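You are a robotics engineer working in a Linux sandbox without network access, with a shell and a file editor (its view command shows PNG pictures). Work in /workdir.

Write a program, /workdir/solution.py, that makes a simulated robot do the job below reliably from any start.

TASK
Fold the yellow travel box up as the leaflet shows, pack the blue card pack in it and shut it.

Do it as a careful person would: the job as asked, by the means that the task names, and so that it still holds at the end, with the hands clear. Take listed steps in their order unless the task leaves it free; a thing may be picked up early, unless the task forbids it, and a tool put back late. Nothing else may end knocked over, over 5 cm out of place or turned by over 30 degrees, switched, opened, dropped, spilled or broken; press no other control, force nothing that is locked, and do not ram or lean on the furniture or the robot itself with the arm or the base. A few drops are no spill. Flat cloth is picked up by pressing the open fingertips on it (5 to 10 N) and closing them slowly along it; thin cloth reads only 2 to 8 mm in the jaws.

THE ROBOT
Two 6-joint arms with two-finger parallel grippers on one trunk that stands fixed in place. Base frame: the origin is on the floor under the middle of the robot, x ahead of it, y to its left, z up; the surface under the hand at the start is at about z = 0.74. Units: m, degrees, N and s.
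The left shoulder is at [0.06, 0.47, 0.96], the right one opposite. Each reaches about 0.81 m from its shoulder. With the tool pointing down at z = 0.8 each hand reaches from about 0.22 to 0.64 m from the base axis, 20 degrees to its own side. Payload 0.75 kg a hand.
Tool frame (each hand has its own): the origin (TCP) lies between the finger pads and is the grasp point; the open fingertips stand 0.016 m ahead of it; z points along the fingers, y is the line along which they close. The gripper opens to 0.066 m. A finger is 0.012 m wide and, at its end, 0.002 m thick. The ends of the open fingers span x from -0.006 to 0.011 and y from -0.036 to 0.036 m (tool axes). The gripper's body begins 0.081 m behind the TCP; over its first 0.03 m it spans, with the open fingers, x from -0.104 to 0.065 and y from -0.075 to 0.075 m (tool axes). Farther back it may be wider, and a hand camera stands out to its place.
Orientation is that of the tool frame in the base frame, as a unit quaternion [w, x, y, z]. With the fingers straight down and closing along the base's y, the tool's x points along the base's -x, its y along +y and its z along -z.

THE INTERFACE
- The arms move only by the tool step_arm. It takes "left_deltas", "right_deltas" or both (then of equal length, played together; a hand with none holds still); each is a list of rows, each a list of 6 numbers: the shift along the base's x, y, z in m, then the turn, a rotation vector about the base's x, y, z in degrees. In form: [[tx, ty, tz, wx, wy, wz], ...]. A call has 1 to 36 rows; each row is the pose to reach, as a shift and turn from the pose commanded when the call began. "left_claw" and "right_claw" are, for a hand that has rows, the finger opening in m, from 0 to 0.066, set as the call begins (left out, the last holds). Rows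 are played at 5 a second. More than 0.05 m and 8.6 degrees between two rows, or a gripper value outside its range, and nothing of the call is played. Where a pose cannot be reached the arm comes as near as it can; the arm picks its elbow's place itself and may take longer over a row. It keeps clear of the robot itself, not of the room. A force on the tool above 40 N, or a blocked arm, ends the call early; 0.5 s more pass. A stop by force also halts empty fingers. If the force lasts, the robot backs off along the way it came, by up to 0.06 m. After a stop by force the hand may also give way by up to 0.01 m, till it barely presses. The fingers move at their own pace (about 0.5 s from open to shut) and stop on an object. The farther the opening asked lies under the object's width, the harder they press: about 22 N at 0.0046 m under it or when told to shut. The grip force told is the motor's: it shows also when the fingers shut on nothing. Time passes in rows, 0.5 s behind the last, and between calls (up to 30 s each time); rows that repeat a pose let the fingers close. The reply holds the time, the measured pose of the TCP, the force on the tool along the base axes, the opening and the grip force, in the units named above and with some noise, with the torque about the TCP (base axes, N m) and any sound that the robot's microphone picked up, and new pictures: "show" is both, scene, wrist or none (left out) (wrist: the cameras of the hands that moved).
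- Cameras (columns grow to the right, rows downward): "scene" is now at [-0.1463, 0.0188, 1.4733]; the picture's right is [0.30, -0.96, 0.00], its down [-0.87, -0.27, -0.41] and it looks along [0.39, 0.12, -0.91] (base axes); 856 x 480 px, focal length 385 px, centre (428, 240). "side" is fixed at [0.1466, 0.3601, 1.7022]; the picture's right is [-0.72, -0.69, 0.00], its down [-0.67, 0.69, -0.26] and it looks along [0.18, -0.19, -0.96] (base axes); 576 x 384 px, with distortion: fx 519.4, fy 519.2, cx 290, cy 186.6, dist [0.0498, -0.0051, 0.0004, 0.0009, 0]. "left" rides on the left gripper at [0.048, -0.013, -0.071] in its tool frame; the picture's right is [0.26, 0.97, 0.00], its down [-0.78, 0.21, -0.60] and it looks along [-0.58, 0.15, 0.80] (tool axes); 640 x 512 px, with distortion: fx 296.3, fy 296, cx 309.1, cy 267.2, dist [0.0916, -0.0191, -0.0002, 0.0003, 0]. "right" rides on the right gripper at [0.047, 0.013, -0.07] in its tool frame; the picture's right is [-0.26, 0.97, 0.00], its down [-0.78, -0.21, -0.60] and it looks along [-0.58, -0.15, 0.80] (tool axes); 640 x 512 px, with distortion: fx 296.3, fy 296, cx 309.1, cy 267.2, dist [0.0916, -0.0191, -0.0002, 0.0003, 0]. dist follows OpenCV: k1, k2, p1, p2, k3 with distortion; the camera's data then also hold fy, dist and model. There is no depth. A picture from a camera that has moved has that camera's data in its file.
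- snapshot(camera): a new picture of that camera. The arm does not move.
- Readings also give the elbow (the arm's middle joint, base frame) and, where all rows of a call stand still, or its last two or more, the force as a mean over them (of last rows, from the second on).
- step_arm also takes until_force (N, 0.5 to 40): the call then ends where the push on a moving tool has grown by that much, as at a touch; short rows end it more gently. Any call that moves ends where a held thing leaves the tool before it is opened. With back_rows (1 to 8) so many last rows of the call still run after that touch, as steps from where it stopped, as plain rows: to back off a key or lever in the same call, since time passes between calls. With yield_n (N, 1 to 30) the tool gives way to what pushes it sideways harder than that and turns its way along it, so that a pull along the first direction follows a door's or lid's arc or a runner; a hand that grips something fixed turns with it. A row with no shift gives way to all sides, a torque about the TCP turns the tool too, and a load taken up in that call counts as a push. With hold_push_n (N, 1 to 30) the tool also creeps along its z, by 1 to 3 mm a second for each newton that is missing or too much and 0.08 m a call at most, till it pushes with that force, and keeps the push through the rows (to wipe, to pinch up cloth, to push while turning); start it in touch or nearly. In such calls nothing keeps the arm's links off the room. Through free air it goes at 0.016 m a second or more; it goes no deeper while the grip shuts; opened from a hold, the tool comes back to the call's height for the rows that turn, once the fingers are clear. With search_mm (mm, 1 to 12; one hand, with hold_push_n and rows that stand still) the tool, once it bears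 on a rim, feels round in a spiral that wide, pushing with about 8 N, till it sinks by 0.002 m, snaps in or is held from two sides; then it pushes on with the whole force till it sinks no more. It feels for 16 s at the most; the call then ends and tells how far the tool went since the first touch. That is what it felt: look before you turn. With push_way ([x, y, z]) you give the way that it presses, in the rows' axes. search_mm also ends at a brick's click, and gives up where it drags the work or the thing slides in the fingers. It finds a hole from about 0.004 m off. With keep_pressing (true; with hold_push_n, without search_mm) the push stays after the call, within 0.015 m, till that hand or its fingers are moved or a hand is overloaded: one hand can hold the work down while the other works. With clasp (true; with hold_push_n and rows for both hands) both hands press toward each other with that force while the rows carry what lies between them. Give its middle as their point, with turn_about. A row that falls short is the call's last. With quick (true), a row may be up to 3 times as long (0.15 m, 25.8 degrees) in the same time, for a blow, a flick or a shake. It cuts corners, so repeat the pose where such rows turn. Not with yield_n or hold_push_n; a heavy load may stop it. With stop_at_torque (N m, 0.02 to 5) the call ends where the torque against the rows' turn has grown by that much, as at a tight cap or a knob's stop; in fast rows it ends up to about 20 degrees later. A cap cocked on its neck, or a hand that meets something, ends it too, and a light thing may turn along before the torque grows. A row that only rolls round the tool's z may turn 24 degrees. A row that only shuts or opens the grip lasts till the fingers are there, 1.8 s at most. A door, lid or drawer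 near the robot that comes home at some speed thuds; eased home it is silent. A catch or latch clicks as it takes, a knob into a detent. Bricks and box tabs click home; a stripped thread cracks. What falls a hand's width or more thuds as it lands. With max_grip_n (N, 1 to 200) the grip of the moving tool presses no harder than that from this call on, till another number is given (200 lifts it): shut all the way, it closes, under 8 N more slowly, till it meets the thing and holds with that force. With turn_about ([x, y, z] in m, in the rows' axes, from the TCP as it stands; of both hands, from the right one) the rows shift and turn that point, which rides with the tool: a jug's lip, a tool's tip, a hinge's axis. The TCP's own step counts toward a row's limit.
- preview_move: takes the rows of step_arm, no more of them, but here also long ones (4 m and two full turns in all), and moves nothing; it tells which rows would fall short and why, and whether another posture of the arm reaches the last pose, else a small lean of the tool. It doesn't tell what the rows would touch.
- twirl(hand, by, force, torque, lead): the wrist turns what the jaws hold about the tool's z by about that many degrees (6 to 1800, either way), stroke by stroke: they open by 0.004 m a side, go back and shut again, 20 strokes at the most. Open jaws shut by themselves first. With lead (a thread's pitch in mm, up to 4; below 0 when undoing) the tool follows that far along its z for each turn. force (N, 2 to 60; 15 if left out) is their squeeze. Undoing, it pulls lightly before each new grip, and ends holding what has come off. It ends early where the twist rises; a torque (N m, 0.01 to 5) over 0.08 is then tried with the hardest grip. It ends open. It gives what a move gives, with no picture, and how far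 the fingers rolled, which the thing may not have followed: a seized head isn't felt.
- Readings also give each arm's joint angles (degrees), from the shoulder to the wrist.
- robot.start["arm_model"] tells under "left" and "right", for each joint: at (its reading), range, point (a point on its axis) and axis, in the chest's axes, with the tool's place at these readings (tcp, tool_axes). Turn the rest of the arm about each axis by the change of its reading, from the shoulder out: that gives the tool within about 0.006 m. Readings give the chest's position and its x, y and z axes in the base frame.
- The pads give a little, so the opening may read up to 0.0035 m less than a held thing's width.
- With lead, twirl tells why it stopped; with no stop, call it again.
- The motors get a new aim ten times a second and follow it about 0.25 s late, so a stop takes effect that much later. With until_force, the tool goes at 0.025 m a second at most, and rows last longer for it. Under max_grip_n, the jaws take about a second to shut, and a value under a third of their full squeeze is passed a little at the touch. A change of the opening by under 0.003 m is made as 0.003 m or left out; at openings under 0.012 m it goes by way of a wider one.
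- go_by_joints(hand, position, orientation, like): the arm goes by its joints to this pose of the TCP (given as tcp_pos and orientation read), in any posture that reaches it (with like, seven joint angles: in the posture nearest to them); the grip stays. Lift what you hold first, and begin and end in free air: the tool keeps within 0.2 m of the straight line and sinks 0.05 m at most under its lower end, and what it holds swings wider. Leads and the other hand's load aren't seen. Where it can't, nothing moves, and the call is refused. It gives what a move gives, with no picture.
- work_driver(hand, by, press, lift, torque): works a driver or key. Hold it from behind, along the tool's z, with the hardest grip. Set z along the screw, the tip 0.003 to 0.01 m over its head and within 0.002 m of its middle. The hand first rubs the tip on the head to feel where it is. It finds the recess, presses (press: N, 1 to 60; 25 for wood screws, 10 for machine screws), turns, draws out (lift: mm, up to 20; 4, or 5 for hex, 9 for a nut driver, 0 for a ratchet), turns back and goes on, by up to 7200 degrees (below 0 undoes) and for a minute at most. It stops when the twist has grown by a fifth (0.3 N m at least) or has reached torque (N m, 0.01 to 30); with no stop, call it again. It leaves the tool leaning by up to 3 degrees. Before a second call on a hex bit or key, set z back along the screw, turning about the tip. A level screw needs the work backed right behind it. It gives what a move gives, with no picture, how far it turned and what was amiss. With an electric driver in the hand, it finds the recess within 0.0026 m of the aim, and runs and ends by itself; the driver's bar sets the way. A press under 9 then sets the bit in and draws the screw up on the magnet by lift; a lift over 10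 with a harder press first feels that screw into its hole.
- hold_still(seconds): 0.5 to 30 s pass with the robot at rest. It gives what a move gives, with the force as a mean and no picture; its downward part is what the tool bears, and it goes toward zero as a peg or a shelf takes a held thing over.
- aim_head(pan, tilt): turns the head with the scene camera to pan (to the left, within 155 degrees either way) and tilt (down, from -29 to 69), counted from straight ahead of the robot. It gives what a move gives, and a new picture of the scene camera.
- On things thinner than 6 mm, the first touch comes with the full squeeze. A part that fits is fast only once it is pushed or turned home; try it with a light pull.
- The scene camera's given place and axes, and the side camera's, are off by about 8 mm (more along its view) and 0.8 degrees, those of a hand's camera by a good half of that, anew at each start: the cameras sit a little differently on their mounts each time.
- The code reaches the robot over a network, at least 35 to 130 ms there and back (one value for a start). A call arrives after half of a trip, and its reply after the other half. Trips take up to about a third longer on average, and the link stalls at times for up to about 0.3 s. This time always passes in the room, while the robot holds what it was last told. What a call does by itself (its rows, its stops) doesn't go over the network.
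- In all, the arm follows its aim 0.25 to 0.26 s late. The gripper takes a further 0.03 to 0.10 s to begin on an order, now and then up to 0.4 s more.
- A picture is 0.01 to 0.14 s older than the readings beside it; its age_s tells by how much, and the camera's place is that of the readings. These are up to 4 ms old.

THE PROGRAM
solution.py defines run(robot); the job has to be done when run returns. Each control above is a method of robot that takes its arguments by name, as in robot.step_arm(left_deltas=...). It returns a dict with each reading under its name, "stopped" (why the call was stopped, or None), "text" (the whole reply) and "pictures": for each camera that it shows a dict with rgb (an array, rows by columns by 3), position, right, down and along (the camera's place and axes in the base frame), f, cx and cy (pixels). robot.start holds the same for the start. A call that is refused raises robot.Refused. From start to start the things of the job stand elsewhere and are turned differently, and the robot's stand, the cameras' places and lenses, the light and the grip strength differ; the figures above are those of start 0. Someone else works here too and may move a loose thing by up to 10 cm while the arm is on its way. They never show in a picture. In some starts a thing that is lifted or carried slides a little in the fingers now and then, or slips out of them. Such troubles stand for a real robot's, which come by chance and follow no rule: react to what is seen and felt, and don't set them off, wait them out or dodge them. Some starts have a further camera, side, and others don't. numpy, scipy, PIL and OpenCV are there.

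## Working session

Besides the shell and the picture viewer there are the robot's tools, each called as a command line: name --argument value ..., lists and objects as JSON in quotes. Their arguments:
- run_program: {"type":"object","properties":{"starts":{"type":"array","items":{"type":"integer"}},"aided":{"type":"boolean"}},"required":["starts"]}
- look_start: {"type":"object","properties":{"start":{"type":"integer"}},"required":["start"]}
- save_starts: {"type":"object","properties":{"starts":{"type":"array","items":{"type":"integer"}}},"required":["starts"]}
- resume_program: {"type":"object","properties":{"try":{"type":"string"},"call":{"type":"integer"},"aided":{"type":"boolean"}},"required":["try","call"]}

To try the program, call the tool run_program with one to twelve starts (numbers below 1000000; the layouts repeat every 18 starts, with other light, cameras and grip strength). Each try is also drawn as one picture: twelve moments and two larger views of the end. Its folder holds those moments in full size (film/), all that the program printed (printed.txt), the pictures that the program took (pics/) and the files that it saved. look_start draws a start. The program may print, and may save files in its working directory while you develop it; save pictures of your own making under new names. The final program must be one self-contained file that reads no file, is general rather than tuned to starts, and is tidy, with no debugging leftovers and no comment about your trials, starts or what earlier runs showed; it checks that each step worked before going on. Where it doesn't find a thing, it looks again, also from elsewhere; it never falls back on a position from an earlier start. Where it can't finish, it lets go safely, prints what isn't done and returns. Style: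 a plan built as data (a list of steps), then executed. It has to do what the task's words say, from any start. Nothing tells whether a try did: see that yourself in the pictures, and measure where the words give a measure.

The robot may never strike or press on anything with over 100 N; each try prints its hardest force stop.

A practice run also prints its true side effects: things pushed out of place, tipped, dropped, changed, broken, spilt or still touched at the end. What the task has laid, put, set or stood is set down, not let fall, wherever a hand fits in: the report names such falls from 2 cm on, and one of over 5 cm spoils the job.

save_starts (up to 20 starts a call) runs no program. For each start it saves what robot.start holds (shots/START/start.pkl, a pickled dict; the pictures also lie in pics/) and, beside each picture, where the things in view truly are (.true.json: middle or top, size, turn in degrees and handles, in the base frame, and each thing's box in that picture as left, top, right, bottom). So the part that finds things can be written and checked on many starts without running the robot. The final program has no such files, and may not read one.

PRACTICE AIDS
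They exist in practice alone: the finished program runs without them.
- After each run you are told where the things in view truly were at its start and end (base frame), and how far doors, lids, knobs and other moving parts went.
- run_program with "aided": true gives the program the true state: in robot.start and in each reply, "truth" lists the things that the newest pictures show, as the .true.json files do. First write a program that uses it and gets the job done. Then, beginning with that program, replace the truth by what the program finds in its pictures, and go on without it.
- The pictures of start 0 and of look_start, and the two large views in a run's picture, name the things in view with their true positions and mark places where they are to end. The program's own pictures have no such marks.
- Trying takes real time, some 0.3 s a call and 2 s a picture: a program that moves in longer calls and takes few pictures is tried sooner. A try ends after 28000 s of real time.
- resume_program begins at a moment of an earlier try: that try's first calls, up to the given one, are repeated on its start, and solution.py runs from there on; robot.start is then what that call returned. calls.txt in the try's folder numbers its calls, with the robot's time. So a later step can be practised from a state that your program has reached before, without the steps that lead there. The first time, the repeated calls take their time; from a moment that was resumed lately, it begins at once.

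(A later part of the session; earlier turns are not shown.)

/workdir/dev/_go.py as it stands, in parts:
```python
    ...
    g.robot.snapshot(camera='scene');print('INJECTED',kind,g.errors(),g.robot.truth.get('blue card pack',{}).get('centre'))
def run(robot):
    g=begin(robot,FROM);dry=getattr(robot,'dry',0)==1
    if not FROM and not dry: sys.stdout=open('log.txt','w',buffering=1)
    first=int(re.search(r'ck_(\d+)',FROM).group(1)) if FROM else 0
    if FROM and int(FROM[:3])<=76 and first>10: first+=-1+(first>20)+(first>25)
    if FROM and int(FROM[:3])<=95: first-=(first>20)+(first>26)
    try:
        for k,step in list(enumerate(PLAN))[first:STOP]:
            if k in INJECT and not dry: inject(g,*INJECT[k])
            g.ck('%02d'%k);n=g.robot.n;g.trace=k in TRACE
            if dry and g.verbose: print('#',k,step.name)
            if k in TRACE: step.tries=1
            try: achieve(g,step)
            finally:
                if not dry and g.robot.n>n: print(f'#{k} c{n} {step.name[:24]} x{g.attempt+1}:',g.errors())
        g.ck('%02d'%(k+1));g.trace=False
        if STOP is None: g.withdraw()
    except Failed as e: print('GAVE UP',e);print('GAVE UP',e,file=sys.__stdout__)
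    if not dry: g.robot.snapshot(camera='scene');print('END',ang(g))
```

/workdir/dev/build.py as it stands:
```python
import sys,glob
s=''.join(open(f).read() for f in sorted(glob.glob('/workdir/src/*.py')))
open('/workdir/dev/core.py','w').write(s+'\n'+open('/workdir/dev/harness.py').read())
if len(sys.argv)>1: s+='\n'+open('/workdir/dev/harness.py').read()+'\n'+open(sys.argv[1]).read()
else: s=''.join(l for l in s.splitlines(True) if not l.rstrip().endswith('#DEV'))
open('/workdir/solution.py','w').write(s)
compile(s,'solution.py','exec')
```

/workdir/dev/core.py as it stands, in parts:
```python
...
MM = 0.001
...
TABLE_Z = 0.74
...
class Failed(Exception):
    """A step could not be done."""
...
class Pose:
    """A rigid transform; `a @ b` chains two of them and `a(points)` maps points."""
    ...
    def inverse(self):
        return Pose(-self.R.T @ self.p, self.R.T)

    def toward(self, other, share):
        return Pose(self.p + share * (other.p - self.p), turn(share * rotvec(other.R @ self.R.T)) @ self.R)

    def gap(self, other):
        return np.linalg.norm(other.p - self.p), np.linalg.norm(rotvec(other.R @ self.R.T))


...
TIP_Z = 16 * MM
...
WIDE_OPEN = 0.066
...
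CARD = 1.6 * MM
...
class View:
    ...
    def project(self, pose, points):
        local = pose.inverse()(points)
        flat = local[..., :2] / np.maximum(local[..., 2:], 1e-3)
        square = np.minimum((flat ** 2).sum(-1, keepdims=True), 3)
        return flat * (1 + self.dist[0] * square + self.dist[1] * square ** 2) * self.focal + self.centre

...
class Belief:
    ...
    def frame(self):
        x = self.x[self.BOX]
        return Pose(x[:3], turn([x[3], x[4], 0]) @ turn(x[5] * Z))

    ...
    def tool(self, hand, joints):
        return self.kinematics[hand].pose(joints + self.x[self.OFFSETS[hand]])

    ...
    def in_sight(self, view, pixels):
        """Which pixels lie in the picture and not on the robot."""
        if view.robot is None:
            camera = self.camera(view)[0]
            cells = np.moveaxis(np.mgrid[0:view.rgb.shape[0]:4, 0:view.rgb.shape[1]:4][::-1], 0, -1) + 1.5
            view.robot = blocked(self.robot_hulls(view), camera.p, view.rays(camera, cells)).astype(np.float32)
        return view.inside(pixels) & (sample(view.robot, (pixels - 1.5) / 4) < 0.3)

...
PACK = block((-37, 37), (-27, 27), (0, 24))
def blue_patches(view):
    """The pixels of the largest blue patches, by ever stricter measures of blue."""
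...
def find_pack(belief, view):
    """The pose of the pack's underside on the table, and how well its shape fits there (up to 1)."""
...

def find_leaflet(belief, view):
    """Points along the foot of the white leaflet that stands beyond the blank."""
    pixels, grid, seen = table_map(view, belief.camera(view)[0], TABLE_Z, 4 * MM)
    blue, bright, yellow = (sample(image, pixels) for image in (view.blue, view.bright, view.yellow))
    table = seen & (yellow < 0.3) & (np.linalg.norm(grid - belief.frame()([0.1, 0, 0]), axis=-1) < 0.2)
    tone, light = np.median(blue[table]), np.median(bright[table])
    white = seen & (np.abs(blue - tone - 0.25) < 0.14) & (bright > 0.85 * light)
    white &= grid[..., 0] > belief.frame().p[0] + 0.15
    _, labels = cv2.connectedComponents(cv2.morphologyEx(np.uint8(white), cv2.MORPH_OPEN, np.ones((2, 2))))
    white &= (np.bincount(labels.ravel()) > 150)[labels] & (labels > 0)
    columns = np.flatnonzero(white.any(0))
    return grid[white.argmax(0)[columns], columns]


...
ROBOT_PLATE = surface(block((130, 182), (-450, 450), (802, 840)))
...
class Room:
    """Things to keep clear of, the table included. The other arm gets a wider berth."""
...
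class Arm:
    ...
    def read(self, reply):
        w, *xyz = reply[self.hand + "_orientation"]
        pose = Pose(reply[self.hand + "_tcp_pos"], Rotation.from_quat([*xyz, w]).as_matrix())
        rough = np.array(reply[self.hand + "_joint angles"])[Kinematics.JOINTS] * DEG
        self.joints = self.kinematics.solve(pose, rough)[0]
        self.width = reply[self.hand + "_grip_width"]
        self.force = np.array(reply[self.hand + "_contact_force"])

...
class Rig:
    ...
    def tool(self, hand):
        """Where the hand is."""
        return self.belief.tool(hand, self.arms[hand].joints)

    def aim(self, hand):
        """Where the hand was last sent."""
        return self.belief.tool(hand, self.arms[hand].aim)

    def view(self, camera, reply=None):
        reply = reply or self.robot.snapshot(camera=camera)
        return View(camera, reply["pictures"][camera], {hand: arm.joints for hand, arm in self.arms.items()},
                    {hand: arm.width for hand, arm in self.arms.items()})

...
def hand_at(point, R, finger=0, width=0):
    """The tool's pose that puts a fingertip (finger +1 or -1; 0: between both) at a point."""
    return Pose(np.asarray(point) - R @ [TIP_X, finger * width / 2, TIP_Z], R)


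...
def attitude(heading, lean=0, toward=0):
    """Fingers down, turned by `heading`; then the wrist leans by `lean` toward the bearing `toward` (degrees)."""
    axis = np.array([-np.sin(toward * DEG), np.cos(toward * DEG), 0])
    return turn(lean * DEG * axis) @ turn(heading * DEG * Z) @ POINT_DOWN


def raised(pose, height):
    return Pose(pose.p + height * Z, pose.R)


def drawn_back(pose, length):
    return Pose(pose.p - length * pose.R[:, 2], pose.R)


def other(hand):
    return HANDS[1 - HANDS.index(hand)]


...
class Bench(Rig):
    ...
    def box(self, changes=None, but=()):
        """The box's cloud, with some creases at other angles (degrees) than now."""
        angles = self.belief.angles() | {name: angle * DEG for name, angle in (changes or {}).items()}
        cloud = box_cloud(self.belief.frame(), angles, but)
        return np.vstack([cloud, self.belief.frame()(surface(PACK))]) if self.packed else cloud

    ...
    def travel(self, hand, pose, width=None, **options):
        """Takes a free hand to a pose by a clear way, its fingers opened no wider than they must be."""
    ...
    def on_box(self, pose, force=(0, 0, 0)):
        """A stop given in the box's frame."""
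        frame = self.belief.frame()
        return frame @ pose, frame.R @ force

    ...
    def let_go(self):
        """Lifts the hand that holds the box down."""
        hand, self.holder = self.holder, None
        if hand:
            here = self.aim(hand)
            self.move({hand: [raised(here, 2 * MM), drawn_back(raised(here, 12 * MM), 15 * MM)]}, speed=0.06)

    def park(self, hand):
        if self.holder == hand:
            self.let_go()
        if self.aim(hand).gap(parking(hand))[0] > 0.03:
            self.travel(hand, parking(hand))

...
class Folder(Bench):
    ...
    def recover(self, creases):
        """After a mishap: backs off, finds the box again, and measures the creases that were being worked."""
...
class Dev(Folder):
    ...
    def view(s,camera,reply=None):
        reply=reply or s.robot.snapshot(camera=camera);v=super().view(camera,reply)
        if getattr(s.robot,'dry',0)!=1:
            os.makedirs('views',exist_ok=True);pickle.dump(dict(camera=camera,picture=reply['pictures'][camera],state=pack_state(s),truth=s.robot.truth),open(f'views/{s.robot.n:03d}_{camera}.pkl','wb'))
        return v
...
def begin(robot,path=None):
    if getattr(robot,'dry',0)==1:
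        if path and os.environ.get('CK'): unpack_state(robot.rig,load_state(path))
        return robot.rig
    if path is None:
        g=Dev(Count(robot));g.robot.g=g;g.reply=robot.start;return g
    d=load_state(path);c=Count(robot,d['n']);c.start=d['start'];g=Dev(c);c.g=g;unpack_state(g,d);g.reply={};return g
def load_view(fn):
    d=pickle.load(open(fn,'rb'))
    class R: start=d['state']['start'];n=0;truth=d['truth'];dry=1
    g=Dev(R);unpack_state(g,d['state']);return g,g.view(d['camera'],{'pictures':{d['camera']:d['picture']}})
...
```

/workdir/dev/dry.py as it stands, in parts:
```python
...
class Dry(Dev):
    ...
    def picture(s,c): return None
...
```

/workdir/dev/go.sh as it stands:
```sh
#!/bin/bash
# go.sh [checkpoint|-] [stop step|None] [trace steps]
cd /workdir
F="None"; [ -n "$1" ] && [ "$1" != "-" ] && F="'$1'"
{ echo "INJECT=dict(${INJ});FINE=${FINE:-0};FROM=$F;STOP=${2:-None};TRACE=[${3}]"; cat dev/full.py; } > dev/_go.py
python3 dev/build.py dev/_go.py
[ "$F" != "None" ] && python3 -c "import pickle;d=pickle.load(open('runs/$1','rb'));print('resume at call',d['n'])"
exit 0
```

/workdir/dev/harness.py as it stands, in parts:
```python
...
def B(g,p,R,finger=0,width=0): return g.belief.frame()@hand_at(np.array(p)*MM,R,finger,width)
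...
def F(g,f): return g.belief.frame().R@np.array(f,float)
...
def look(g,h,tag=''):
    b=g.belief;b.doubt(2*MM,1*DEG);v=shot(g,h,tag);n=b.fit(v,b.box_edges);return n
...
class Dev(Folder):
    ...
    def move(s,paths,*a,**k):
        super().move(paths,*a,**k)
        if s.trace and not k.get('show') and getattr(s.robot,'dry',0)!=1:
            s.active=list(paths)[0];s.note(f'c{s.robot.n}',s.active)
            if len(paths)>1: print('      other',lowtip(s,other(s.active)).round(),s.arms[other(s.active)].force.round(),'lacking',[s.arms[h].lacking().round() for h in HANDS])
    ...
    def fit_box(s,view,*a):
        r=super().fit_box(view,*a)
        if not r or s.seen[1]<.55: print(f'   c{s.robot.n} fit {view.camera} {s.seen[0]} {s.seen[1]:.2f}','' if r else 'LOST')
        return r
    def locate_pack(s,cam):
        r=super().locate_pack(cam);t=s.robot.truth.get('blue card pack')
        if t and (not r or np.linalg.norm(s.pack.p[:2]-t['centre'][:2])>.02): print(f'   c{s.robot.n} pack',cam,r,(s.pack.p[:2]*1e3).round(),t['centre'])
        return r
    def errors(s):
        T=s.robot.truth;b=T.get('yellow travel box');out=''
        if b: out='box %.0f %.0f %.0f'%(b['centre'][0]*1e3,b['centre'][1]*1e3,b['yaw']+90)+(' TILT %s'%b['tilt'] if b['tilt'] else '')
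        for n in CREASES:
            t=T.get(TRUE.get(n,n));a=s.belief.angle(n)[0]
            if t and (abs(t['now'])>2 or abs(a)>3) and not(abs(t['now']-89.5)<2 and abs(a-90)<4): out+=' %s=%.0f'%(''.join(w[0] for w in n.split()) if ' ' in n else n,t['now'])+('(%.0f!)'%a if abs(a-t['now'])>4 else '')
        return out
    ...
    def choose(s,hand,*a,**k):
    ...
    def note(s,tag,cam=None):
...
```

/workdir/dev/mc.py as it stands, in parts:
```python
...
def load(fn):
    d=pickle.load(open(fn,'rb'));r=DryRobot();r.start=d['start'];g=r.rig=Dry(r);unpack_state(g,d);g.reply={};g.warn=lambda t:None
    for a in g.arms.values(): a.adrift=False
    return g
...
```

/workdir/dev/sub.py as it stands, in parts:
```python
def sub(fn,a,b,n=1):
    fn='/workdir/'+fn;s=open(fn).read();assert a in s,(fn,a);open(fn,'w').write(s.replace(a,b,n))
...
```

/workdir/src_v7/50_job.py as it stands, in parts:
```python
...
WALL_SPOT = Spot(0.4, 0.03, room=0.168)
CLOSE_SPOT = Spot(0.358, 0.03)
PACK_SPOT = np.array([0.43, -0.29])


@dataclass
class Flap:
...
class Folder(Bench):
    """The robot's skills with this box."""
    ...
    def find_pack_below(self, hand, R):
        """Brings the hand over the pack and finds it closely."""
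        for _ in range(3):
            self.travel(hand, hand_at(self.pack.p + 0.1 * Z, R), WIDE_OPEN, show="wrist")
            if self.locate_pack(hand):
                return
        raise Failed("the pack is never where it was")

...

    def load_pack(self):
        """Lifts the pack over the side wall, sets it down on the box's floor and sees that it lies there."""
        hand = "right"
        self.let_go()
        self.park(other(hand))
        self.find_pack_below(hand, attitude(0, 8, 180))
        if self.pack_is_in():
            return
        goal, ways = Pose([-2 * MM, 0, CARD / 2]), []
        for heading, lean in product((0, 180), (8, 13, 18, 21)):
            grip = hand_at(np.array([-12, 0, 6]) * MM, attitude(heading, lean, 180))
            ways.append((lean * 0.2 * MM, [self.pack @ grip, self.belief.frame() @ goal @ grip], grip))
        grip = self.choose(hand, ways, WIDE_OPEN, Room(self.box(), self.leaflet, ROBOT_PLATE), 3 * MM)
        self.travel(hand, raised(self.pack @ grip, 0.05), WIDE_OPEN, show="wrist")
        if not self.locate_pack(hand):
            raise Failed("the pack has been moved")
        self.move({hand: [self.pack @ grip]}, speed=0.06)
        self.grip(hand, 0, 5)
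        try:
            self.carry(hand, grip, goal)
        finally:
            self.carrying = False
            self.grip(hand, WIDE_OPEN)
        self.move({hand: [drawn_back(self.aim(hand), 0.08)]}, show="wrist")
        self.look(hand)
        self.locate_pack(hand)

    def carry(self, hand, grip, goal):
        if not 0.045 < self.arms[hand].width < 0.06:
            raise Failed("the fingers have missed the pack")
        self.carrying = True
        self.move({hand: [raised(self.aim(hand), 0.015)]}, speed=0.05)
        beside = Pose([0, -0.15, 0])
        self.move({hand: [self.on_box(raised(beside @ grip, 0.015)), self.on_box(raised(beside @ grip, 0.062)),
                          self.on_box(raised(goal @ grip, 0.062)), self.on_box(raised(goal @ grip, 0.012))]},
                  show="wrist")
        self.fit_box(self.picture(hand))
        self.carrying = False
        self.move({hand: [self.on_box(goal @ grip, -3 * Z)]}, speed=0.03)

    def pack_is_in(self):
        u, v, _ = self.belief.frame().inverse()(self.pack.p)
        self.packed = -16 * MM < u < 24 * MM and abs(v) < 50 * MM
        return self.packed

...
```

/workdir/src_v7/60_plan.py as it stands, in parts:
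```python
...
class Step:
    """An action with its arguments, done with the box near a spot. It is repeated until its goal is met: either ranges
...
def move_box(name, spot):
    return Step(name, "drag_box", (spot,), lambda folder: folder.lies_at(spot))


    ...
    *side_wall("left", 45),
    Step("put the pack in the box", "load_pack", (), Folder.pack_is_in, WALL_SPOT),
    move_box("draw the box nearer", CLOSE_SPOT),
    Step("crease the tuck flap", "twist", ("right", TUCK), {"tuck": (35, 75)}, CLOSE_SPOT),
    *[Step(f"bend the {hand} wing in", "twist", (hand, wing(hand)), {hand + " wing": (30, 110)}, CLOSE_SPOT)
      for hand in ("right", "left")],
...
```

View /tmp/a.png

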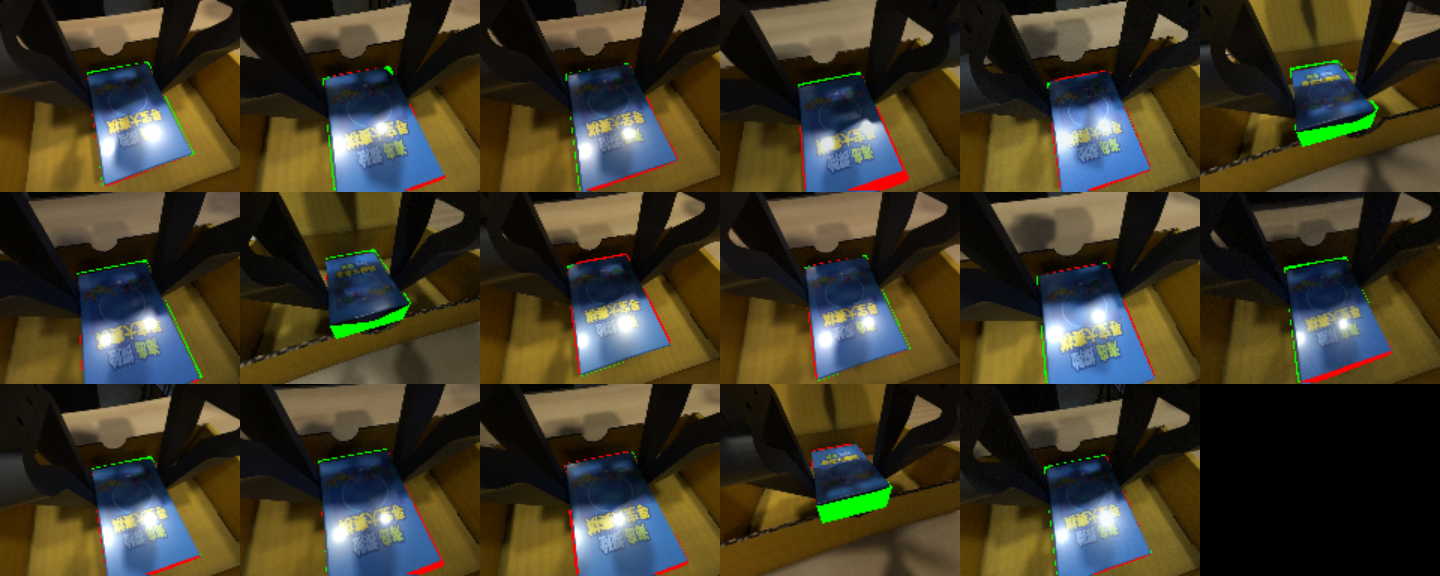

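```bash
cd /workdir && python3 - <<'EOF'
import sys
sys.path.insert(0,'/workdir/dev')
from sub import *
sub('src/35_things.py','''def find_leaflet(''','''def find_held_pack(belief, view, expected):
    """The pose of the pack between the fingers, in which it may have slid down or along, and how well it fits (up to 1)."""
    camera = belief.camera(view)[0]
    seen = belief.in_sight(view, np.moveaxis(np.mgrid[0:view.rgb.shape[0]:4, 0:view.rgb.shape[1]:4][::-1], 0, -1))

    def filled(pixels):
        outline = cv2.convexHull(np.int32(np.round(pixels / 4)))
        return seen & (cv2.fillConvexPoly(np.zeros(seen.shape, np.uint8), outline, 1) > 0)

    patches, best = [filled(patch) for patch in blue_patches(view)], (0, expected)
    for along, down in product(range(-12, 13, 3), range(-3, 25, 3)):
        pose = expected @ Pose([along * MM, 0, -down * MM])
        whole, top = (filled(view.project(camera, pose(corners))) for corners in (PACK, PACK[1::2]))
        for patch in patches:
            score = 1 - ((top & ~patch) | (patch & ~whole)).sum() / max(1, top.sum())
            if score > best[0]:
                best = (score, pose)
    return best


def find_leaflet(''')
EOF
python3 dev/build.py dev/_go.py && cat > /tmp/t.py <<'EOF'
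import sys;sys.path.insert(0,'/workdir/dev')
from core import *
import json
for d in sorted(glob.glob('runs/09[5-9]*')+glob.glob('runs/10[0-3]*')):
    for fn in sorted(glob.glob(d+'/views/*right.pkl')):
        if not 200<int(os.path.basename(fn)[:3]): continue
        st=pickle.load(open(fn,'rb'))['state']
        if not st['own'].get('carrying'): continue
        g,v=load_view(fn);tool=g.tool('right')
        best=None
        for h,l in product((0,180),(8,13,18,21)):
            grip=hand_at(np.array([-12,0,6])*MM,attitude(h,l,180));e=(g.belief.frame()@grip).gap(tool)[1]
            if best is None or e<best[0]: best=(e,grip,h,l)
        p=tool@best[1].inverse();t=g.robot.truth.get('blue card pack');out=[];t0=time.time()
        for dz in (0,9,15):
            e=raised(p,dz*MM);sc,q=find_held_pack(g.belief,v,e);out.append('%.2f %s'%(sc,((e.inverse()@q).p*1e3).round()[[0,2]]))
        print(d[5:],best[2:],out,((p([0,0,.012])-t['centre'])*1e3).round(),'%.1fs'%((time.time()-t0)/3))
EOF
python3 /tmp/t.py; cp final_v1.py solution.py
```

```text
099_start56 (180, 8) ['0.97 [0. 0.]', '0.97 [ 0. -9.]', '0.97 [  0. -15.]'] [-2. -3.  2.] 0.1s
099_start58 (180, 8) ['0.97 [0. 0.]', '0.97 [ 0. -9.]', '0.97 [  0. -15.]'] [1. 2. 0.] 0.1s
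099_start60 (180, 8) ['0.96 [0. 0.]', '0.95 [-0. -9.]', '0.95 [ -0. -15.]'] [ 4.  2. -1.] 0.1s
099_start61 (180, 8) ['0.97 [6. 3.]', '0.97 [ 6. -6.]', '0.97 [  6. -12.]'] [-8.  3. -2.] 0.1s
099_start66 (180, 13) ['0.99 [0. 3.]', '0.99 [-0. -6.]', '0.99 [ -0. -12.]'] [ 1. -3. -1.] 0.1s
099_start68 (0, 13) ['0.98 [ 0. -3.]', '0.98 [  0. -12.]', '0.98 [  0. -18.]'] [5. 5. 3.] 0.1s
102_start57 (180, 8) ['0.98 [0. 0.]', '0.98 [ 0. -9.]', '0.98 [  0. -15.]'] [-3. -1. -0.] 0.1s
103_start216 (0, 8) ['0.98 [ 0. -3.]', '0.98 [  0. -12.]', '0.98 [  0. -18.]'] [ 5.  3. -1.] 0.1s
103_start217 (180, 8) ['0.99 [0. 3.]', '0.99 [-0. -6.]', '0.99 [ -0. -12.]'] [ 3.  5. -1.] 0.1s
103_start219 (180, 8) ['0.97 [0. 0.]', '0.97 [-0. -9.]', '0.97 [  0. -15.]'] [ 0. -2.  1.] 0.1s
103_start220 (180, 13) ['0.96 [0. 0.]', '0.96 [ 0. -9.]', '0.97 [ -0. -15.]'] [3. 3. 1.] 0.1s
103_start221 (180, 8) ['0.96 [3. 0.]', '0.96 [ 3. -9.]', '0.96 [  3. -15.]'] [ 4. -2. -1.] 0.1s
103_start222 (180, 8) ['0.97 [0. 0.]', '0.97 [ 0. -9.]', '0.97 [  0. -15.]'] [ 3.  2. -0.] 0.1s
103_start224 (180, 8) ['0.97 [3. 0.]', '0.97 [ 3. -9.]', '0.97 [  3. -15.]'] [-0. -4. -2.] 0.1s
103_start225 (180, 8) ['0.97 [0. 0.]', '0.97 [ 0. -9.]', '0.97 [  0. -12.]'] [ 3.  6. -1.] 0.1s
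103_start227 (0, 13) ['0.98 [3. 0.]', '0.98 [ 3. -9.]', '0.98 [  3. -15.]'] [ 0.  3. -2.] 0.1s
103_start229 (180, 8) ['0.97 [0. 0.]', '0.97 [ 0. -9.]', '0.97 [  0. -15.]'] [ 5. -4.  1.] 0.1s
```

```bash
cd /workdir && python3 - <<'EOF'
import sys,re
sys.path.insert(0,'/workdir/dev')
from sub import *
j='src/50_job.py'
s=open(j).read()
a=s.index('    def load_pack(self):');b=s.index('    def pack_is_in(self):')
s=s[:a]+'''    def load_pack(self):
        """Lifts the pack over the side wall, sets it down on the box's floor and sees that it lies there."""
        hand = "right"
        self.let_go()
        self.park(other(hand))
        self.find_pack_below(hand, attitude(0, 8, 180))
        if self.pack_is_in():
            return
        grip = self.plan_carry(hand)
        self.travel(hand, raised(self.pack @ grip, 0.05), WIDE_OPEN, show="wrist")
        if not self.locate_pack(hand):
            raise Failed("the pack has been moved")
        self.move({hand: [self.pack @ grip]}, speed=0.06)
        self.grip(hand, 0, 5)
        self.carry(hand, grip)
        self.move({hand: [drawn_back(self.aim(hand), 0.08)]}, show="wrist")
        self.look(hand)
        self.locate_pack(hand)

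    def plan_carry(self, hand):
        """The hand's pose on the pack that is best all the way into the box."""
        places, ways = [self.pack] + [self.belief.frame() @ stage for stage in CARRY], []
        for heading, lean in product((0, 180), (8, 13, 18, 21)):
            grip = hand_at(np.array([-12, 0, 6]) * MM, attitude(heading, lean, 180))
            ways.append((lean * 0.2 * MM, [place @ grip for place in places], grip))
        return self.choose(hand, ways, WIDE_OPEN, Room(self.box(), self.leaflet, ROBOT_PLATE), 3 * MM, True)

    def carry(self, hand, grip):
        """Carries the pack stage by stage, and sees after each how it sits in the fingers and where the box is.
        If either is amiss, it sets the pack down at the last place that was safe."""
        safe = self.pack
        try:
            self.carrying = self.has_pack(hand)
            if not self.carrying:
                raise Failed("the fingers have missed the pack")
            self.move({hand: [raised(self.aim(hand), 0.015)]}, speed=0.05)
            for stage in CARRY[:-1]:
                self.move({hand: [self.on_box(stage @ grip)]}, show="wrist")
                view, frame = self.picture(hand), self.belief.frame()
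                if not self.fit_box(view) or frame.gap(self.belief.frame())[0] > 15 * MM:
                    raise Failed("the box is not where it was")
                safe = self.belief.frame() @ stage
                score, pack = find_held_pack(self.belief, view, self.tool(hand) @ grip.inverse())
                grip = pack.inverse() @ self.tool(hand)
                if score < 0.85 or grip(TIP_Z * Z)[2] > 16 * MM:
                    raise Failed("the pack has slid in the fingers")
            safe = self.belief.frame() @ CARRY[-1]
        finally:
            self.carrying = False
            self.set_down(hand, Pose([*safe.p[:2], TABLE_Z + CARD], safe.R) @ grip)

    def has_pack(self, hand):
        return 0.045 < self.arms[hand].width < 0.06

    def set_down(self, hand, pose):
        """Lowers the pack toward a pose of the hand until it rests, however it hangs, and opens the fingers."""
        if self.has_pack(hand):
            above = max(0, self.aim(hand).p[2] - pose.p[2])
            self.move({hand: [raised(pose, above)]})
            for height in np.linspace(above, 0, 2 + int(above / (9 * MM)))[1:]:
                self.move({hand: [(raised(pose, height), -3 * Z)]}, speed=0.04)
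                if self.tool(hand).p[2] > self.aim(hand).p[2] + 2 * MM:
                    break
            self.move({hand: [self.tool(hand)]})
        self.grip(hand, WIDE_OPEN)

'''+s[b:]
open(j,'w').write(s)
sub(j,'''PACK_SPOT = np.array([0.43, -0.29])
''','''PACK_SPOT = np.array([0.43, -0.29])
# The pack's way in the box's frame: low up to the side wall, up, across it, and down.
CARRY = [Pose(np.array(place) * MM) for place in ((-2, -170, 15), (-2, -140, 62), (-2, 0, 62), (-2, 0, 1))]
''')
p='src/60_plan.py'
sub(p,'''    Step("put the pack in the box", "load_pack", (), Folder.pack_is_in, WALL_SPOT),
    move_box("draw the box nearer", CLOSE_SPOT),
''','''    move_box("draw the box nearer", CLOSE_SPOT),
    Step("put the pack in the box", "load_pack", (), Folder.pack_is_in, CLOSE_SPOT, tries=6),
''')
EOF
sed -n '/^def begin/,$p' dev/harness.py; cat dev/dry.py | head -50; dev/go.sh 103_start217/ck_25.pkl 27 26; grep -n "FROM" dev/_go.py | head -2
```

```text
def begin(robot,path=None):
    if getattr(robot,'dry',0)==1:
        if path and os.environ.get('CK'): unpack_state(robot.rig,load_state(path))
        return robot.rig
    if path is None:
        g=Dev(Count(robot));g.robot.g=g;g.reply=robot.start;return g
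    d=load_state(path);c=Count(robot,d['n']);c.start=d['start'];g=Dev(c);c.g=g;unpack_state(g,d);g.reply={};return g
def load_view(fn):
    d=pickle.load(open(fn,'rb'))
    class R: start=d['state']['start'];n=0;truth=d['truth'];dry=1
    g=Dev(R);unpack_state(g,d['state']);return g,g.view(d['camera'],{'pictures':{d['camera']:d['picture']}})
def tipzoom(fn,finger=1,half=30,scale=6):
    g,v=load_view(fn);h=v.camera;b=g.belief;cam=b.camera(v)[0];T=g.tool(h);w=g.arms[h].width
    c=v.project(cam,T([TIP_X,finger*w/2,TIP_Z]));a=(255*(v.rgb/255.)**.55).astype(np.uint8)
    im=cv2.resize(cv2.getRectSubPix(a,(2*half,2*half),(float(c[0]),float(c[1])))[::-1,::-1],None,fx=scale,fy=scale,interpolation=cv2.INTER_CUBIC).copy()
    cv2.putText(im,os.path.basename(fn)[:3],(5,16),0,.55,(255,255,255),1);return im


def true_angle(g,n):
    if getattr(g.robot,'dry',0)==1: return g.belief.angle(n)[0]
    t=g.robot.truth.get(TRUE.get(n,n));return t['now'] if t else g.belief.angle(n)[0]
def until(g,n,least,f,tries=4):
    for k in range(tries):
        f()
        a=true_angle(g,n)
        if a>=least: return
        if getattr(g.robot,'dry',0)!=1: g.truths()
    raise Failed(n+' not up')
def sync(g):
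    if getattr(g.robot,'dry',0)==1: return
    g.robot.snapshot(camera='scene');g.truths();print('   truth:',ang(g))
def load_state(path):
    d=pickle.load(open('/workdir/runs/'+path,'rb'));return d.get('state',d)
"""dry run: python3 dev/dry.py devfile layouts..."""
import sys,json;sys.path.insert(0,'/workdir/dev')
from core import *
import core
class DryRobot:
    dry=1;n=0;truth={};rows=0;Refused=ZeroDivisionError
    def hold_still(s,seconds): s.rows+=5*seconds;return {}
class Dry(Dev):
    def follow(s,rows,grip=None,pause=0,**o):
        for h,w in (grip or {}).items(): s.arms[h].width=w
        n=len(next(iter(rows.values())));s.robot.rows+=n+pause+3;s.robot.n+=1;worst=1
        for k in range(n):
            for h,p in rows.items():
                a=s.arms[h];old=a.kinematics.pose(a.aim);a.aim=a.joints=p[k][0]-s.belief.x[Belief.OFFSETS[h]];a.push=p[k][1];g=old.gap(a.kinematics.pose(a.aim))
                if g[0]>.046 or g[1]>10*DEG: print('   BIG ROW',g)
                if a.aim[4]<8*DEG: s.warn(f'{h} wrist straight')
            if k%2==0 or k==n-1:
                for h in rows:
                    b=s.body(h);c=cKDTree(s.body(other(h))).query(b,distance_upper_bound=.03)[0].min()
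                    if c<.012: s.warn(f'hands {c*1e3:.0f}')
                    c=cKDTree(ROBOT_PLATE).query(b,distance_upper_bound=.03)[0].min()
                    if c<.012: s.warn(f'plate {h} {c*1e3:.0f}')
        s.reply={}
    warned=None
    def warn(s,t):
        k=(s.robot.n,t.split()[0])
        if k!=s.warned: print('   WARN call',s.robot.n,t)
        s.warned=k
    def jump(s,h,pose,**k): a=s.arms[h];a.joints=a.kinematics.posture(pose)[0];a.rest();a.adrift=False
    def take(s,r): pass
    def picture(s,c): return None
    def look(s,*a,**k): pass
    def fit_box(s,*a,**k): return True
    def measure(s,hand,crease,expected): s.belief.expect(crease,{'front':88,'back':min(expected,89)}.get(crease,expected) if expected>70 else expected,1)
    def truths(s): pass
    def locate_pack(s,c):
        p=s.aim('right').p
        if np.linalg.norm(p[:2]-PACK_SPOT)<.02: s.pack=Pose([*PACK_SPOT,TABLE_Z],s.pack.R)
        if s.belief.angle('left top')[0]>80 and np.linalg.norm(p[:2]-s.belief.frame().p[:2])<.07: s.pack=s.belief.frame()
        return True
    def carry(s,h,*a): s.arms[h].width=.053;super().carry(h,*a)
    def seat_wall(s,h): super().seat_wall(h);s.clicks=2
    def recover(s,c): raise KeyError
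    def survey(s):
        for h in HANDS: s.jump(h,parking(h))
        s.belief.fit=lambda *a:None;s.calibrate_roughly()
def make(n):
    st=pickle.load(open(f'/workdir/shots/{n}/start.pkl','rb'));r=DryRobot();r.start=st;g=r.rig=Dry(r);b=g.belief
    d=json.load(open(f'/workdir/shots/{n}/pics/000_scene.true.json'));d=d if isinstance(d,list) else d['things'];T={t['name']:t for t in d}
    t=T['yellow travel box'];b.place(*t['centre'][:2],(t['yaw']+90)*DEG,.001,.01);t=T['blue card pack'];g.pack=Pose([*t['centre'][:2],TABLE_Z],turn((t['yaw']+90)*DEG*Z))
resume at call 278
1:INJECT=dict();FINE=0;FROM='103_start217/ck_25.pkl';STOP=27;TRACE=[26]
14:    g=begin(robot,FROM);dry=getattr(robot,'dry',0)==1
```

```bash
cd /workdir && cat >> dev/harness.py <<'EOF'
SLIPS=[]
_move=Dev.move
def slipping(s,paths,*a,**k):
    """SLIPS: (v, w, opening) in mm: the fingers loosen when the carried pack passes there"""
    if SLIPS and s.carrying and 'right' in paths:
        v,w,opening=SLIPS[0];F=s.belief.frame().inverse();A=s.aim('right');B=paths['right'][-1];B=B[0] if isinstance(B,tuple) else B
        a0,b0=F(A(TIP_Z*Z))*1e3-[0,0,6],F(B(TIP_Z*Z))*1e3-[0,0,6]
        if a0[1]<v<=b0[1] and abs((a0[2]+b0[2])/2-w)<20:
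            SLIPS.pop(0);_move(s,{'right':[A.toward(B,(v-a0[1])/(b0[1]-a0[1]))]});_move(s,{'right':[s.aim('right')]},grip={'right':opening*MM});_move(s,{'right':[s.aim('right')]},grip={'right':0},pause=2)
            s.note('SLIP','right');t=s.robot.truth.get('blue card pack');print('   pack',t and ((F(t['centre'])*1e3).round(),t['yaw']+90,t['tilt']))
    _move(s,paths,*a,**k)
Dev.move=slipping
_recover=Dev.recover
def recovering(s,*a):
    try: _recover(s,*a)
    finally:
        t=s.robot.truth.get('blue card pack');F=s.belief.frame().inverse();print('   recovered: pack',(F(s.pack.p)*1e3).round(),'true',t and ((F(t['centre'])*1e3).round(),t['yaw']+90,t['tilt']),s.errors())
Dev.recover=recovering
EOF
sed -i 's/^def run(robot):/def run(robot):\n    SLIPS.extend(INJECT.get("slips",[]))/' dev/full.py
sed -i 's/    def carry(s,h,\*a): s.arms\[h\].width=.053;super().carry(h,\*a)/    def has_pack(s,h): return True/; s/^import core$/import core\ncore.find_held_pack=lambda b,v,e:(1,e)/' dev/dry.py
dev/go.sh - None; for n in 0 2 7; do timeout 180 python3 -u dev/dry.py dev/_go.py $n 2>&1 | tail -n 4 & done; wait;  dev/go.sh 103_start217/ck_25.pkl 27 26
```

```text
   WARN call 56 plate right 11
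   WARN call 67 plate left 9
   WARN call 190 hands 11
   WARN call 201 hands 11
== layout 2
   WARN call 121 plate left 11
   WARN call 122 plate left 2
   WARN call 136 plate right 2
   WARN call 137 plate right 1
resume at call 278
```

resume_program --try "103_start217" --call 278 --aided true

```text
start 217: the program ran to its end; ended at 895 s after 43 calls; force stops 0; side effects: none; picture: runs/108_start217/film.png
truly, at the start (base frame, m): yellow travel box middle [0.344, 0.162, 0.741], turned -84.0 degrees; blue card pack middle [0.366, -0.159, 0.752], turned -93.0 degrees; yellow travel box inside top [0.348, 0.162, 0.742], turned -84.0 degrees; yellow travel box left back ear middle [0.41, 0.282, 0.741], turned to 0.0 degrees (shut 90.0, open 0.0); yellow travel box left lid wing middle [0.493, 0.277, 0.741], turned to 0.0 degrees (shut 90.0, open 0.0); yellow travel box left wall top middle [0.329, 0.301, 0.741], turned to 0.0 degrees (shut 90.0, open 0.0); yellow travel box left outer wall middle [0.332, 0.275, 0.741], turned to -0.0 degrees (shut 90.0, open 0.0); yellow travel box left inner wall middle [0.326, 0.326, 0.741], turned to 0.0 degrees (shut 90.0, open 0.0); yellow travel box back wall middle [0.423, 0.17, 0.741], turned to -0.0 degrees (shut 90.0, open 0.0); yellow travel box lid middle [0.501, 0.178, 0.741], turned to -0.0 degrees (shut 90.0, open 0.0); yellow travel box right front ear middle [0.278, 0.041, 0.741], turned to -0.0 degrees (shut 90.0, open 0.0); yellow travel box left front ear middle [0.254, 0.265, 0.741], turned to -0.0 degrees (shut 90.0, open 0.0); yellow travel box right inner wall middle [0.361, -0.003, 0.741], turned to 0.0 degrees (shut 90.0, open 0.0); yellow travel box right wall top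 middle [0.358, 0.022, 0.741], turned to 0.0 degrees (shut 90.0, open 0.0); yellow travel box right outer wall middle [0.355, 0.048, 0.741], turned to 0.0 degrees (shut 90.0, open 0.0); yellow travel box tuck flap middle [0.576, 0.185, 0.741], turned to -0.0 degrees (shut 90.0, open 0.0)
truly, at the end (base frame, m): yellow travel box middle [0.358, 0.025, 0.741], turned -91.0 degrees; blue card pack middle [0.354, 0.022, 0.754], turned -91.0 degrees; yellow travel box inside top [0.362, 0.025, 0.742], turned -91.0 degrees; yellow travel box front wall middle [0.302, 0.026, 0.764], turned to 89.4 degrees (shut 90.0, open 0.0); yellow travel box right wall top middle [0.357, -0.063, 0.788], turned to 87.6 degrees (shut 90.0, open 0.0); yellow travel box lid middle [0.437, 0.024, 0.838], turned to -22.6 degrees (shut 90.0, open 0.0); yellow travel box left wall top middle [0.36, 0.114, 0.788], turned to 88.3 degrees (shut 90.0, open 0.0); yellow travel box right front ear middle [0.325, -0.063, 0.763], turned to 89.5 degrees (shut 90.0, open 0.0); yellow travel box back wall middle [0.415, 0.025, 0.765], turned to 89.4 degrees (shut 90.0, open 0.0); yellow travel box right inner wall middle [0.357, -0.061, 0.765], turned to 91.5 degrees (shut 90.0, open 0.0); yellow travel box left front ear middle [0.328, 0.114, 0.763], turned to 89.5 degrees (shut 90.0, open 0.0); yellow travel box right outer wall middle [0.357, -0.066, 0.765], turned to 89.4 degrees (shut 90.0, open 0.0); yellow travel box left inner wall middle [0.36, 0.112, 0.765], turned to 92.2 degrees (shut 90.0, open 0.0); yellow travel box left outer wall middle [0.36, 0.116, 0.765], turned to 89.5 degrees (shut 90.0, open 0.0); yellow travel box right back ear middle [0.389, -0.064, 0.763], turned to 89.5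 degrees (shut 90.0, open 0.0); yellow travel box left back ear middle [0.392, 0.114, 0.763], turned to 89.5 degrees (shut 90.0, open 0.0)
truly, parts that move: yellow travel box left back ear turns from 90 (shut) to 0 (open) degrees: 0 at the start, -21.8 to 151 on the way, 89.5 at the end; yellow travel box left lid wing turns from 90 (shut) to 0 (open) degrees: 0 at the start, 0 to 53.9 on the way, 16.4 at the end; yellow travel box left wall top turns from 90 (shut) to 0 (open) degrees: 0 at the start, -0.3 to 101.4 on the way, 88.3 at the end; yellow travel box left outer wall turns from 90 (shut) to 0 (open) degrees: -0 at the start, -0 to 90.5 on the way, 89.5 at the end; yellow travel box left inner wall turns from 90 (shut) to 0 (open) degrees: 0 at the start, -0.1 to 102.7 on the way, 92.2 at the end; yellow travel box back wall turns from 90 (shut) to 0 (open) degrees: -0 at the start, -0.1 to 96.7 on the way, 89.4 at the end; yellow travel box lid turns from 90 (shut) to 0 (open) degrees: -0 at the start, -44.1 to 19.3 on the way, -22.6 at the end; yellow travel box right front ear turns from 90 (shut) to 0 (open) degrees: -0 at the start, -28.1 to 152.8 on the way, 89.5 at the end
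#25 c278 draw the box nearer x1: box 358 25 -1 lid=-23(-28!) li=92 lw=16 ri=92
[0] c291 r: tip [  50. -312.    4.] f [ 2. -0.  1.] w66  box 358 25 -1 t0 back=89 lfe=90 li=92 lo=90 lt=88 lw=16 lid=-23 rbe=90 rfe=90 ri=92 ro=89 rt=88
[1] c293 r: tip [  49. -312.    3.] f [ 2. -1.  4.] w53  box 358 25 -1 t0 
[2] c295 r: tip [  47. -312.   17.] f [ 1.  1. -2.] w53  box 358 25 -1 t0 
[3] c300 r: tip [-22.  -2.  64.] f [-2. -6. -1.] w53  box 358 25 -1 t0 front=89 lbe=90
[4] c302 r: tip [-23.  -2.  51.] f [ 0. -1. -0.] w53  box 358 25 -1 t0 
[5] c304 r: tip [-23.  -1.  43.] f [1. 1. 0.] w53  box 358 25 -1 t0 
[6] c306 r: tip [-24.  -2.  34.] f [1. 2. 1.] w53  box 358 25 -1 t0 
[7] c308 r: tip [-24.  -2.  25.] f [ 0.  1. -0.] w53  box 358 25 -1 t0 
[8] c310 r: tip [-24.  -3.  14.] f [-1. -3.  1.] w53  box 358 25 -1 t0 
[9] c312 r: tip [-23.  -3.   6.] f [-0.  0.  1.] w53  box 358 25 -1 t0 
[10] c314 r: tip [-22.  -2.   3.] f [-3. -4.  6.] w53  box 359 26 -1 t0 
[11] c316 r: tip [-23.  -3.   4.] f [ 1.  2. -2.] w53  box 358 25 -1 t0 
[12] c318 r: tip [-22.  -2.   4.] f [ 4.  6. -1.] w66  box 358 25 -1 t0 
   c320 pack right False [357.  26.] [0.354, 0.022, 0.754]
#26 c286 put the pack in the box x1: box 358 25 -1 lid=-23(-28!) li=92 ri=92
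END box [0.358, 0.025, 0.741] -1 t0 back=89 front=89 lbe=90 lfe=90 li=92 lo=90 lt=88 lid=-23 rbe=90 rfe=90 ri=92 ro=89 rt=88
```

```bash
cd /workdir && INJ="slips=[(-250,15,60),(-127,62,60),(-103,62,60)]" dev/go.sh 108_start217/ck_26.pkl 27
```

```text
resume at call 286
```

resume_program --try "108_start217" --call 286 --aided true

```text
start 217: the program ran to its end; ended at 1008 s after 90 calls; force stops 1, the hardest at 42 N; side effects: none; picture: runs/109_start217/film.png
truly, at the start (base frame, m): yellow travel box middle [0.344, 0.162, 0.741], turned -84.0 degrees; blue card pack middle [0.366, -0.159, 0.752], turned -93.0 degrees; yellow travel box inside top [0.348, 0.162, 0.742], turned -84.0 degrees; yellow travel box left back ear middle [0.41, 0.282, 0.741], turned to 0.0 degrees (shut 90.0, open 0.0); yellow travel box left lid wing middle [0.493, 0.277, 0.741], turned to 0.0 degrees (shut 90.0, open 0.0); yellow travel box left wall top middle [0.329, 0.301, 0.741], turned to 0.0 degrees (shut 90.0, open 0.0); yellow travel box left outer wall middle [0.332, 0.275, 0.741], turned to -0.0 degrees (shut 90.0, open 0.0); yellow travel box left inner wall middle [0.326, 0.326, 0.741], turned to 0.0 degrees (shut 90.0, open 0.0); yellow travel box back wall middle [0.423, 0.17, 0.741], turned to -0.0 degrees (shut 90.0, open 0.0); yellow travel box lid middle [0.501, 0.178, 0.741], turned to -0.0 degrees (shut 90.0, open 0.0); yellow travel box right front ear middle [0.278, 0.041, 0.741], turned to -0.0 degrees (shut 90.0, open 0.0); yellow travel box left front ear middle [0.254, 0.265, 0.741], turned to -0.0 degrees (shut 90.0, open 0.0); yellow travel box right inner wall middle [0.361, -0.003, 0.741], turned to 0.0 degrees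 (shut 90.0, open 0.0); yellow travel box right wall top middle [0.358, 0.022, 0.741], turned to 0.0 degrees (shut 90.0, open 0.0); yellow travel box right outer wall middle [0.355, 0.048, 0.741], turned to 0.0 degrees (shut 90.0, open 0.0); yellow travel box tuck flap middle [0.576, 0.185, 0.741], turned to -0.0 degrees (shut 90.0, open 0.0)
truly, at the end (base frame, m): yellow travel box middle [0.367, 0.041, 0.741], turned -91.0 degrees; blue card pack middle [0.364, 0.039, 0.754], turned 89.0 degrees; yellow travel box inside top [0.371, 0.041, 0.742], turned -91.0 degrees; yellow travel box front wall middle [0.311, 0.042, 0.764], turned to 89.4 degrees (shut 90.0, open 0.0); yellow travel box right wall top middle [0.366, -0.048, 0.788], turned to 87.6 degrees (shut 90.0, open 0.0); yellow travel box left wall top middle [0.369, 0.13, 0.788], turned to 88.3 degrees (shut 90.0, open 0.0); yellow travel box lid middle [0.446, 0.04, 0.838], turned to -22.6 degrees (shut 90.0, open 0.0); yellow travel box right front ear middle [0.334, -0.047, 0.763], turned to 89.5 degrees (shut 90.0, open 0.0); yellow travel box back wall middle [0.424, 0.04, 0.765], turned to 89.4 degrees (shut 90.0, open 0.0); yellow travel box left front ear middle [0.337, 0.13, 0.763], turned to 89.5 degrees (shut 90.0, open 0.0); yellow travel box right inner wall middle [0.366, -0.045, 0.765], turned to 91.5 degrees (shut 90.0, open 0.0); yellow travel box left inner wall middle [0.369, 0.128, 0.765], turned to 92.2 degrees (shut 90.0, open 0.0); yellow travel box right outer wall middle [0.366, -0.05, 0.765], turned to 89.4 degrees (shut 90.0, open 0.0); yellow travel box left outer wall middle [0.369, 0.132, 0.765], turned to 89.5 degrees (shut 90.0, open 0.0); yellow travel box left back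 ear middle [0.401, 0.129, 0.763], turned to 89.5 degrees (shut 90.0, open 0.0); yellow travel box left lid wing middle [0.444, 0.139, 0.843], turned to 16.4 degrees (shut 90.0, open 0.0)
truly, parts that move: yellow travel box left back ear turns from 90 (shut) to 0 (open) degrees: 0 at the start, 0 to 89.5 on the way, 89.5 at the end; yellow travel box left lid wing turns from 90 (shut) to 0 (open) degrees: 0 at the start, 0 to 16.4 on the way, 16.4 at the end; yellow travel box left wall top turns from 90 (shut) to 0 (open) degrees: 0 at the start, 0 to 88.3 on the way, 88.3 at the end; yellow travel box left outer wall turns from 90 (shut) to 0 (open) degrees: -0 at the start, -0 to 90.4 on the way, 89.5 at the end; yellow travel box left inner wall turns from 90 (shut) to 0 (open) degrees: 0 at the start, 0 to 92.2 on the way, 92.2 at the end; yellow travel box back wall turns from 90 (shut) to 0 (open) degrees: -0 at the start, -0 to 89.4 on the way, 89.4 at the end; yellow travel box lid turns from 90 (shut) to 0 (open) degrees: -0 at the start, -22.6 to -0 on the way, -22.6 at the end; yellow travel box right front ear turns from 90 (shut) to 0 (open) degrees: -0 at the start, -0 to 90.8 on the way, 89.5 at the end
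[0] SLIP r: tip [  19. -251.   19.] f [-0. -2.  1.] w53  box 358 25 -1 t0 back=89 front=89 li=92 lo=90 lt=88 lw=16 lid=-23 ro=89 rt=88
   pack (array([  30., -257.,   11.]), -2.0, 0)
Trying to put the pack in the box: the pack has slid in the fingers.
   c307 pack scene False [ 361. -142.] [0.353, -0.144, 0.752]
   recovered: pack [   1. -171.   -1.] true (array([  -7., -173.,   11.]), -1.0, 0) box 358 25 -1 lid=-23 li=92 lw=16 ri=92
   c309 pack right False [ 272. -143.] [0.268, -0.146, 0.752]
Trying to put the pack in the box: the pack has been moved.
   recovered: pack [ -84. -174.   -1.] true (array([ -93., -176.,   11.]), -1.0, 0) box 358 25 -1 lid=-23 li=92 lw=16 ri=92
   c318 fit right 11 0.52 
[1] SLIP r: tip [ -20. -128.   68.] f [-2. -2.  1.] w0  box 358 25 -1 t0 rfe=90 ri=92
   pack (array([ -11., -133.,   11.]), 0.0, 0)
Trying to put the pack in the box: the pack has slid in the fingers.
   c330 pack scene False [ 358. -100.] [0.351, -0.103, 0.752]
   recovered: pack [  -2. -130.   -1.] true (array([ -10., -132.,   11.]), 0.0, 0) box 358 25 -1 lid=-23 li=92 lw=16 ri=92
   c333 STOPPED stopped in row 5 (right hand): the force on the tool passed its limit at 42 N (the readings are from after the
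Trying to put the pack in the box: a move was cut short: stopped in row 5 (right hand): the force on the tool passed its limit at 42 N (the readings are from after the stop); the commanded pose is now the measured one.
   recovered: pack [ -12. -142.   -1.] true (array([ -19., -145.,   11.]), 0.0, 0) box 367 40 -1 lid=-23 li=92 lw=16 ri=92
[2] SLIP r: tip [ -25. -102.   67.] f [-0. -0.  1.] w0  box 367 41 -1 t0 lfe=90
   pack (array([ -12., -163.,   11.]), 179.0, 180)
Trying to put the pack in the box: the pack has slid in the fingers.
   recovered: pack [  -1. -160.   -1.] true (array([  -9., -163.,   11.]), 179.0, 180) box 367 41 -1 lid=-23 li=92 lw=16 ri=92
   c375 pack right False [366.  44.] [0.364, 0.039, 0.754]
#26 c286 put the pack in the box x6: box 367 41 -1 lid=-23 li=92 lw=16 ri=92
END box [0.367, 0.041, 0.741] -1 t0 back=89 front=89 lbe=90 lfe=90 li=92 lo=90 lt=88 lw=16 lid=-23 rfe=90 ri=92 ro=89 rt=88
```

```bash
cd /workdir && cat > dev/t_slip.py <<'EOF'
def run(robot):
    g=begin(robot,'108_start217/ck_26.pkl');SLIPS.append((V,62,60))
    with suppress(Failed): g.load_pack()
    try: g.recover(())
    except Failed as e: print(e)
    g.find_pack_below('right',attitude(0,8,180));F=g.belief.frame().inverse();print('pack',(F(g.pack.p)*1e3).round(),find_pack(g.belief,g.picture('right'))[0]);g.note('end','right');g.note('end','scene')
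EOF
(echo "V=-80"; cat dev/t_slip.py) > dev/_t.py; python3 dev/build.py dev/_t.py
```

```text
(no output)
```

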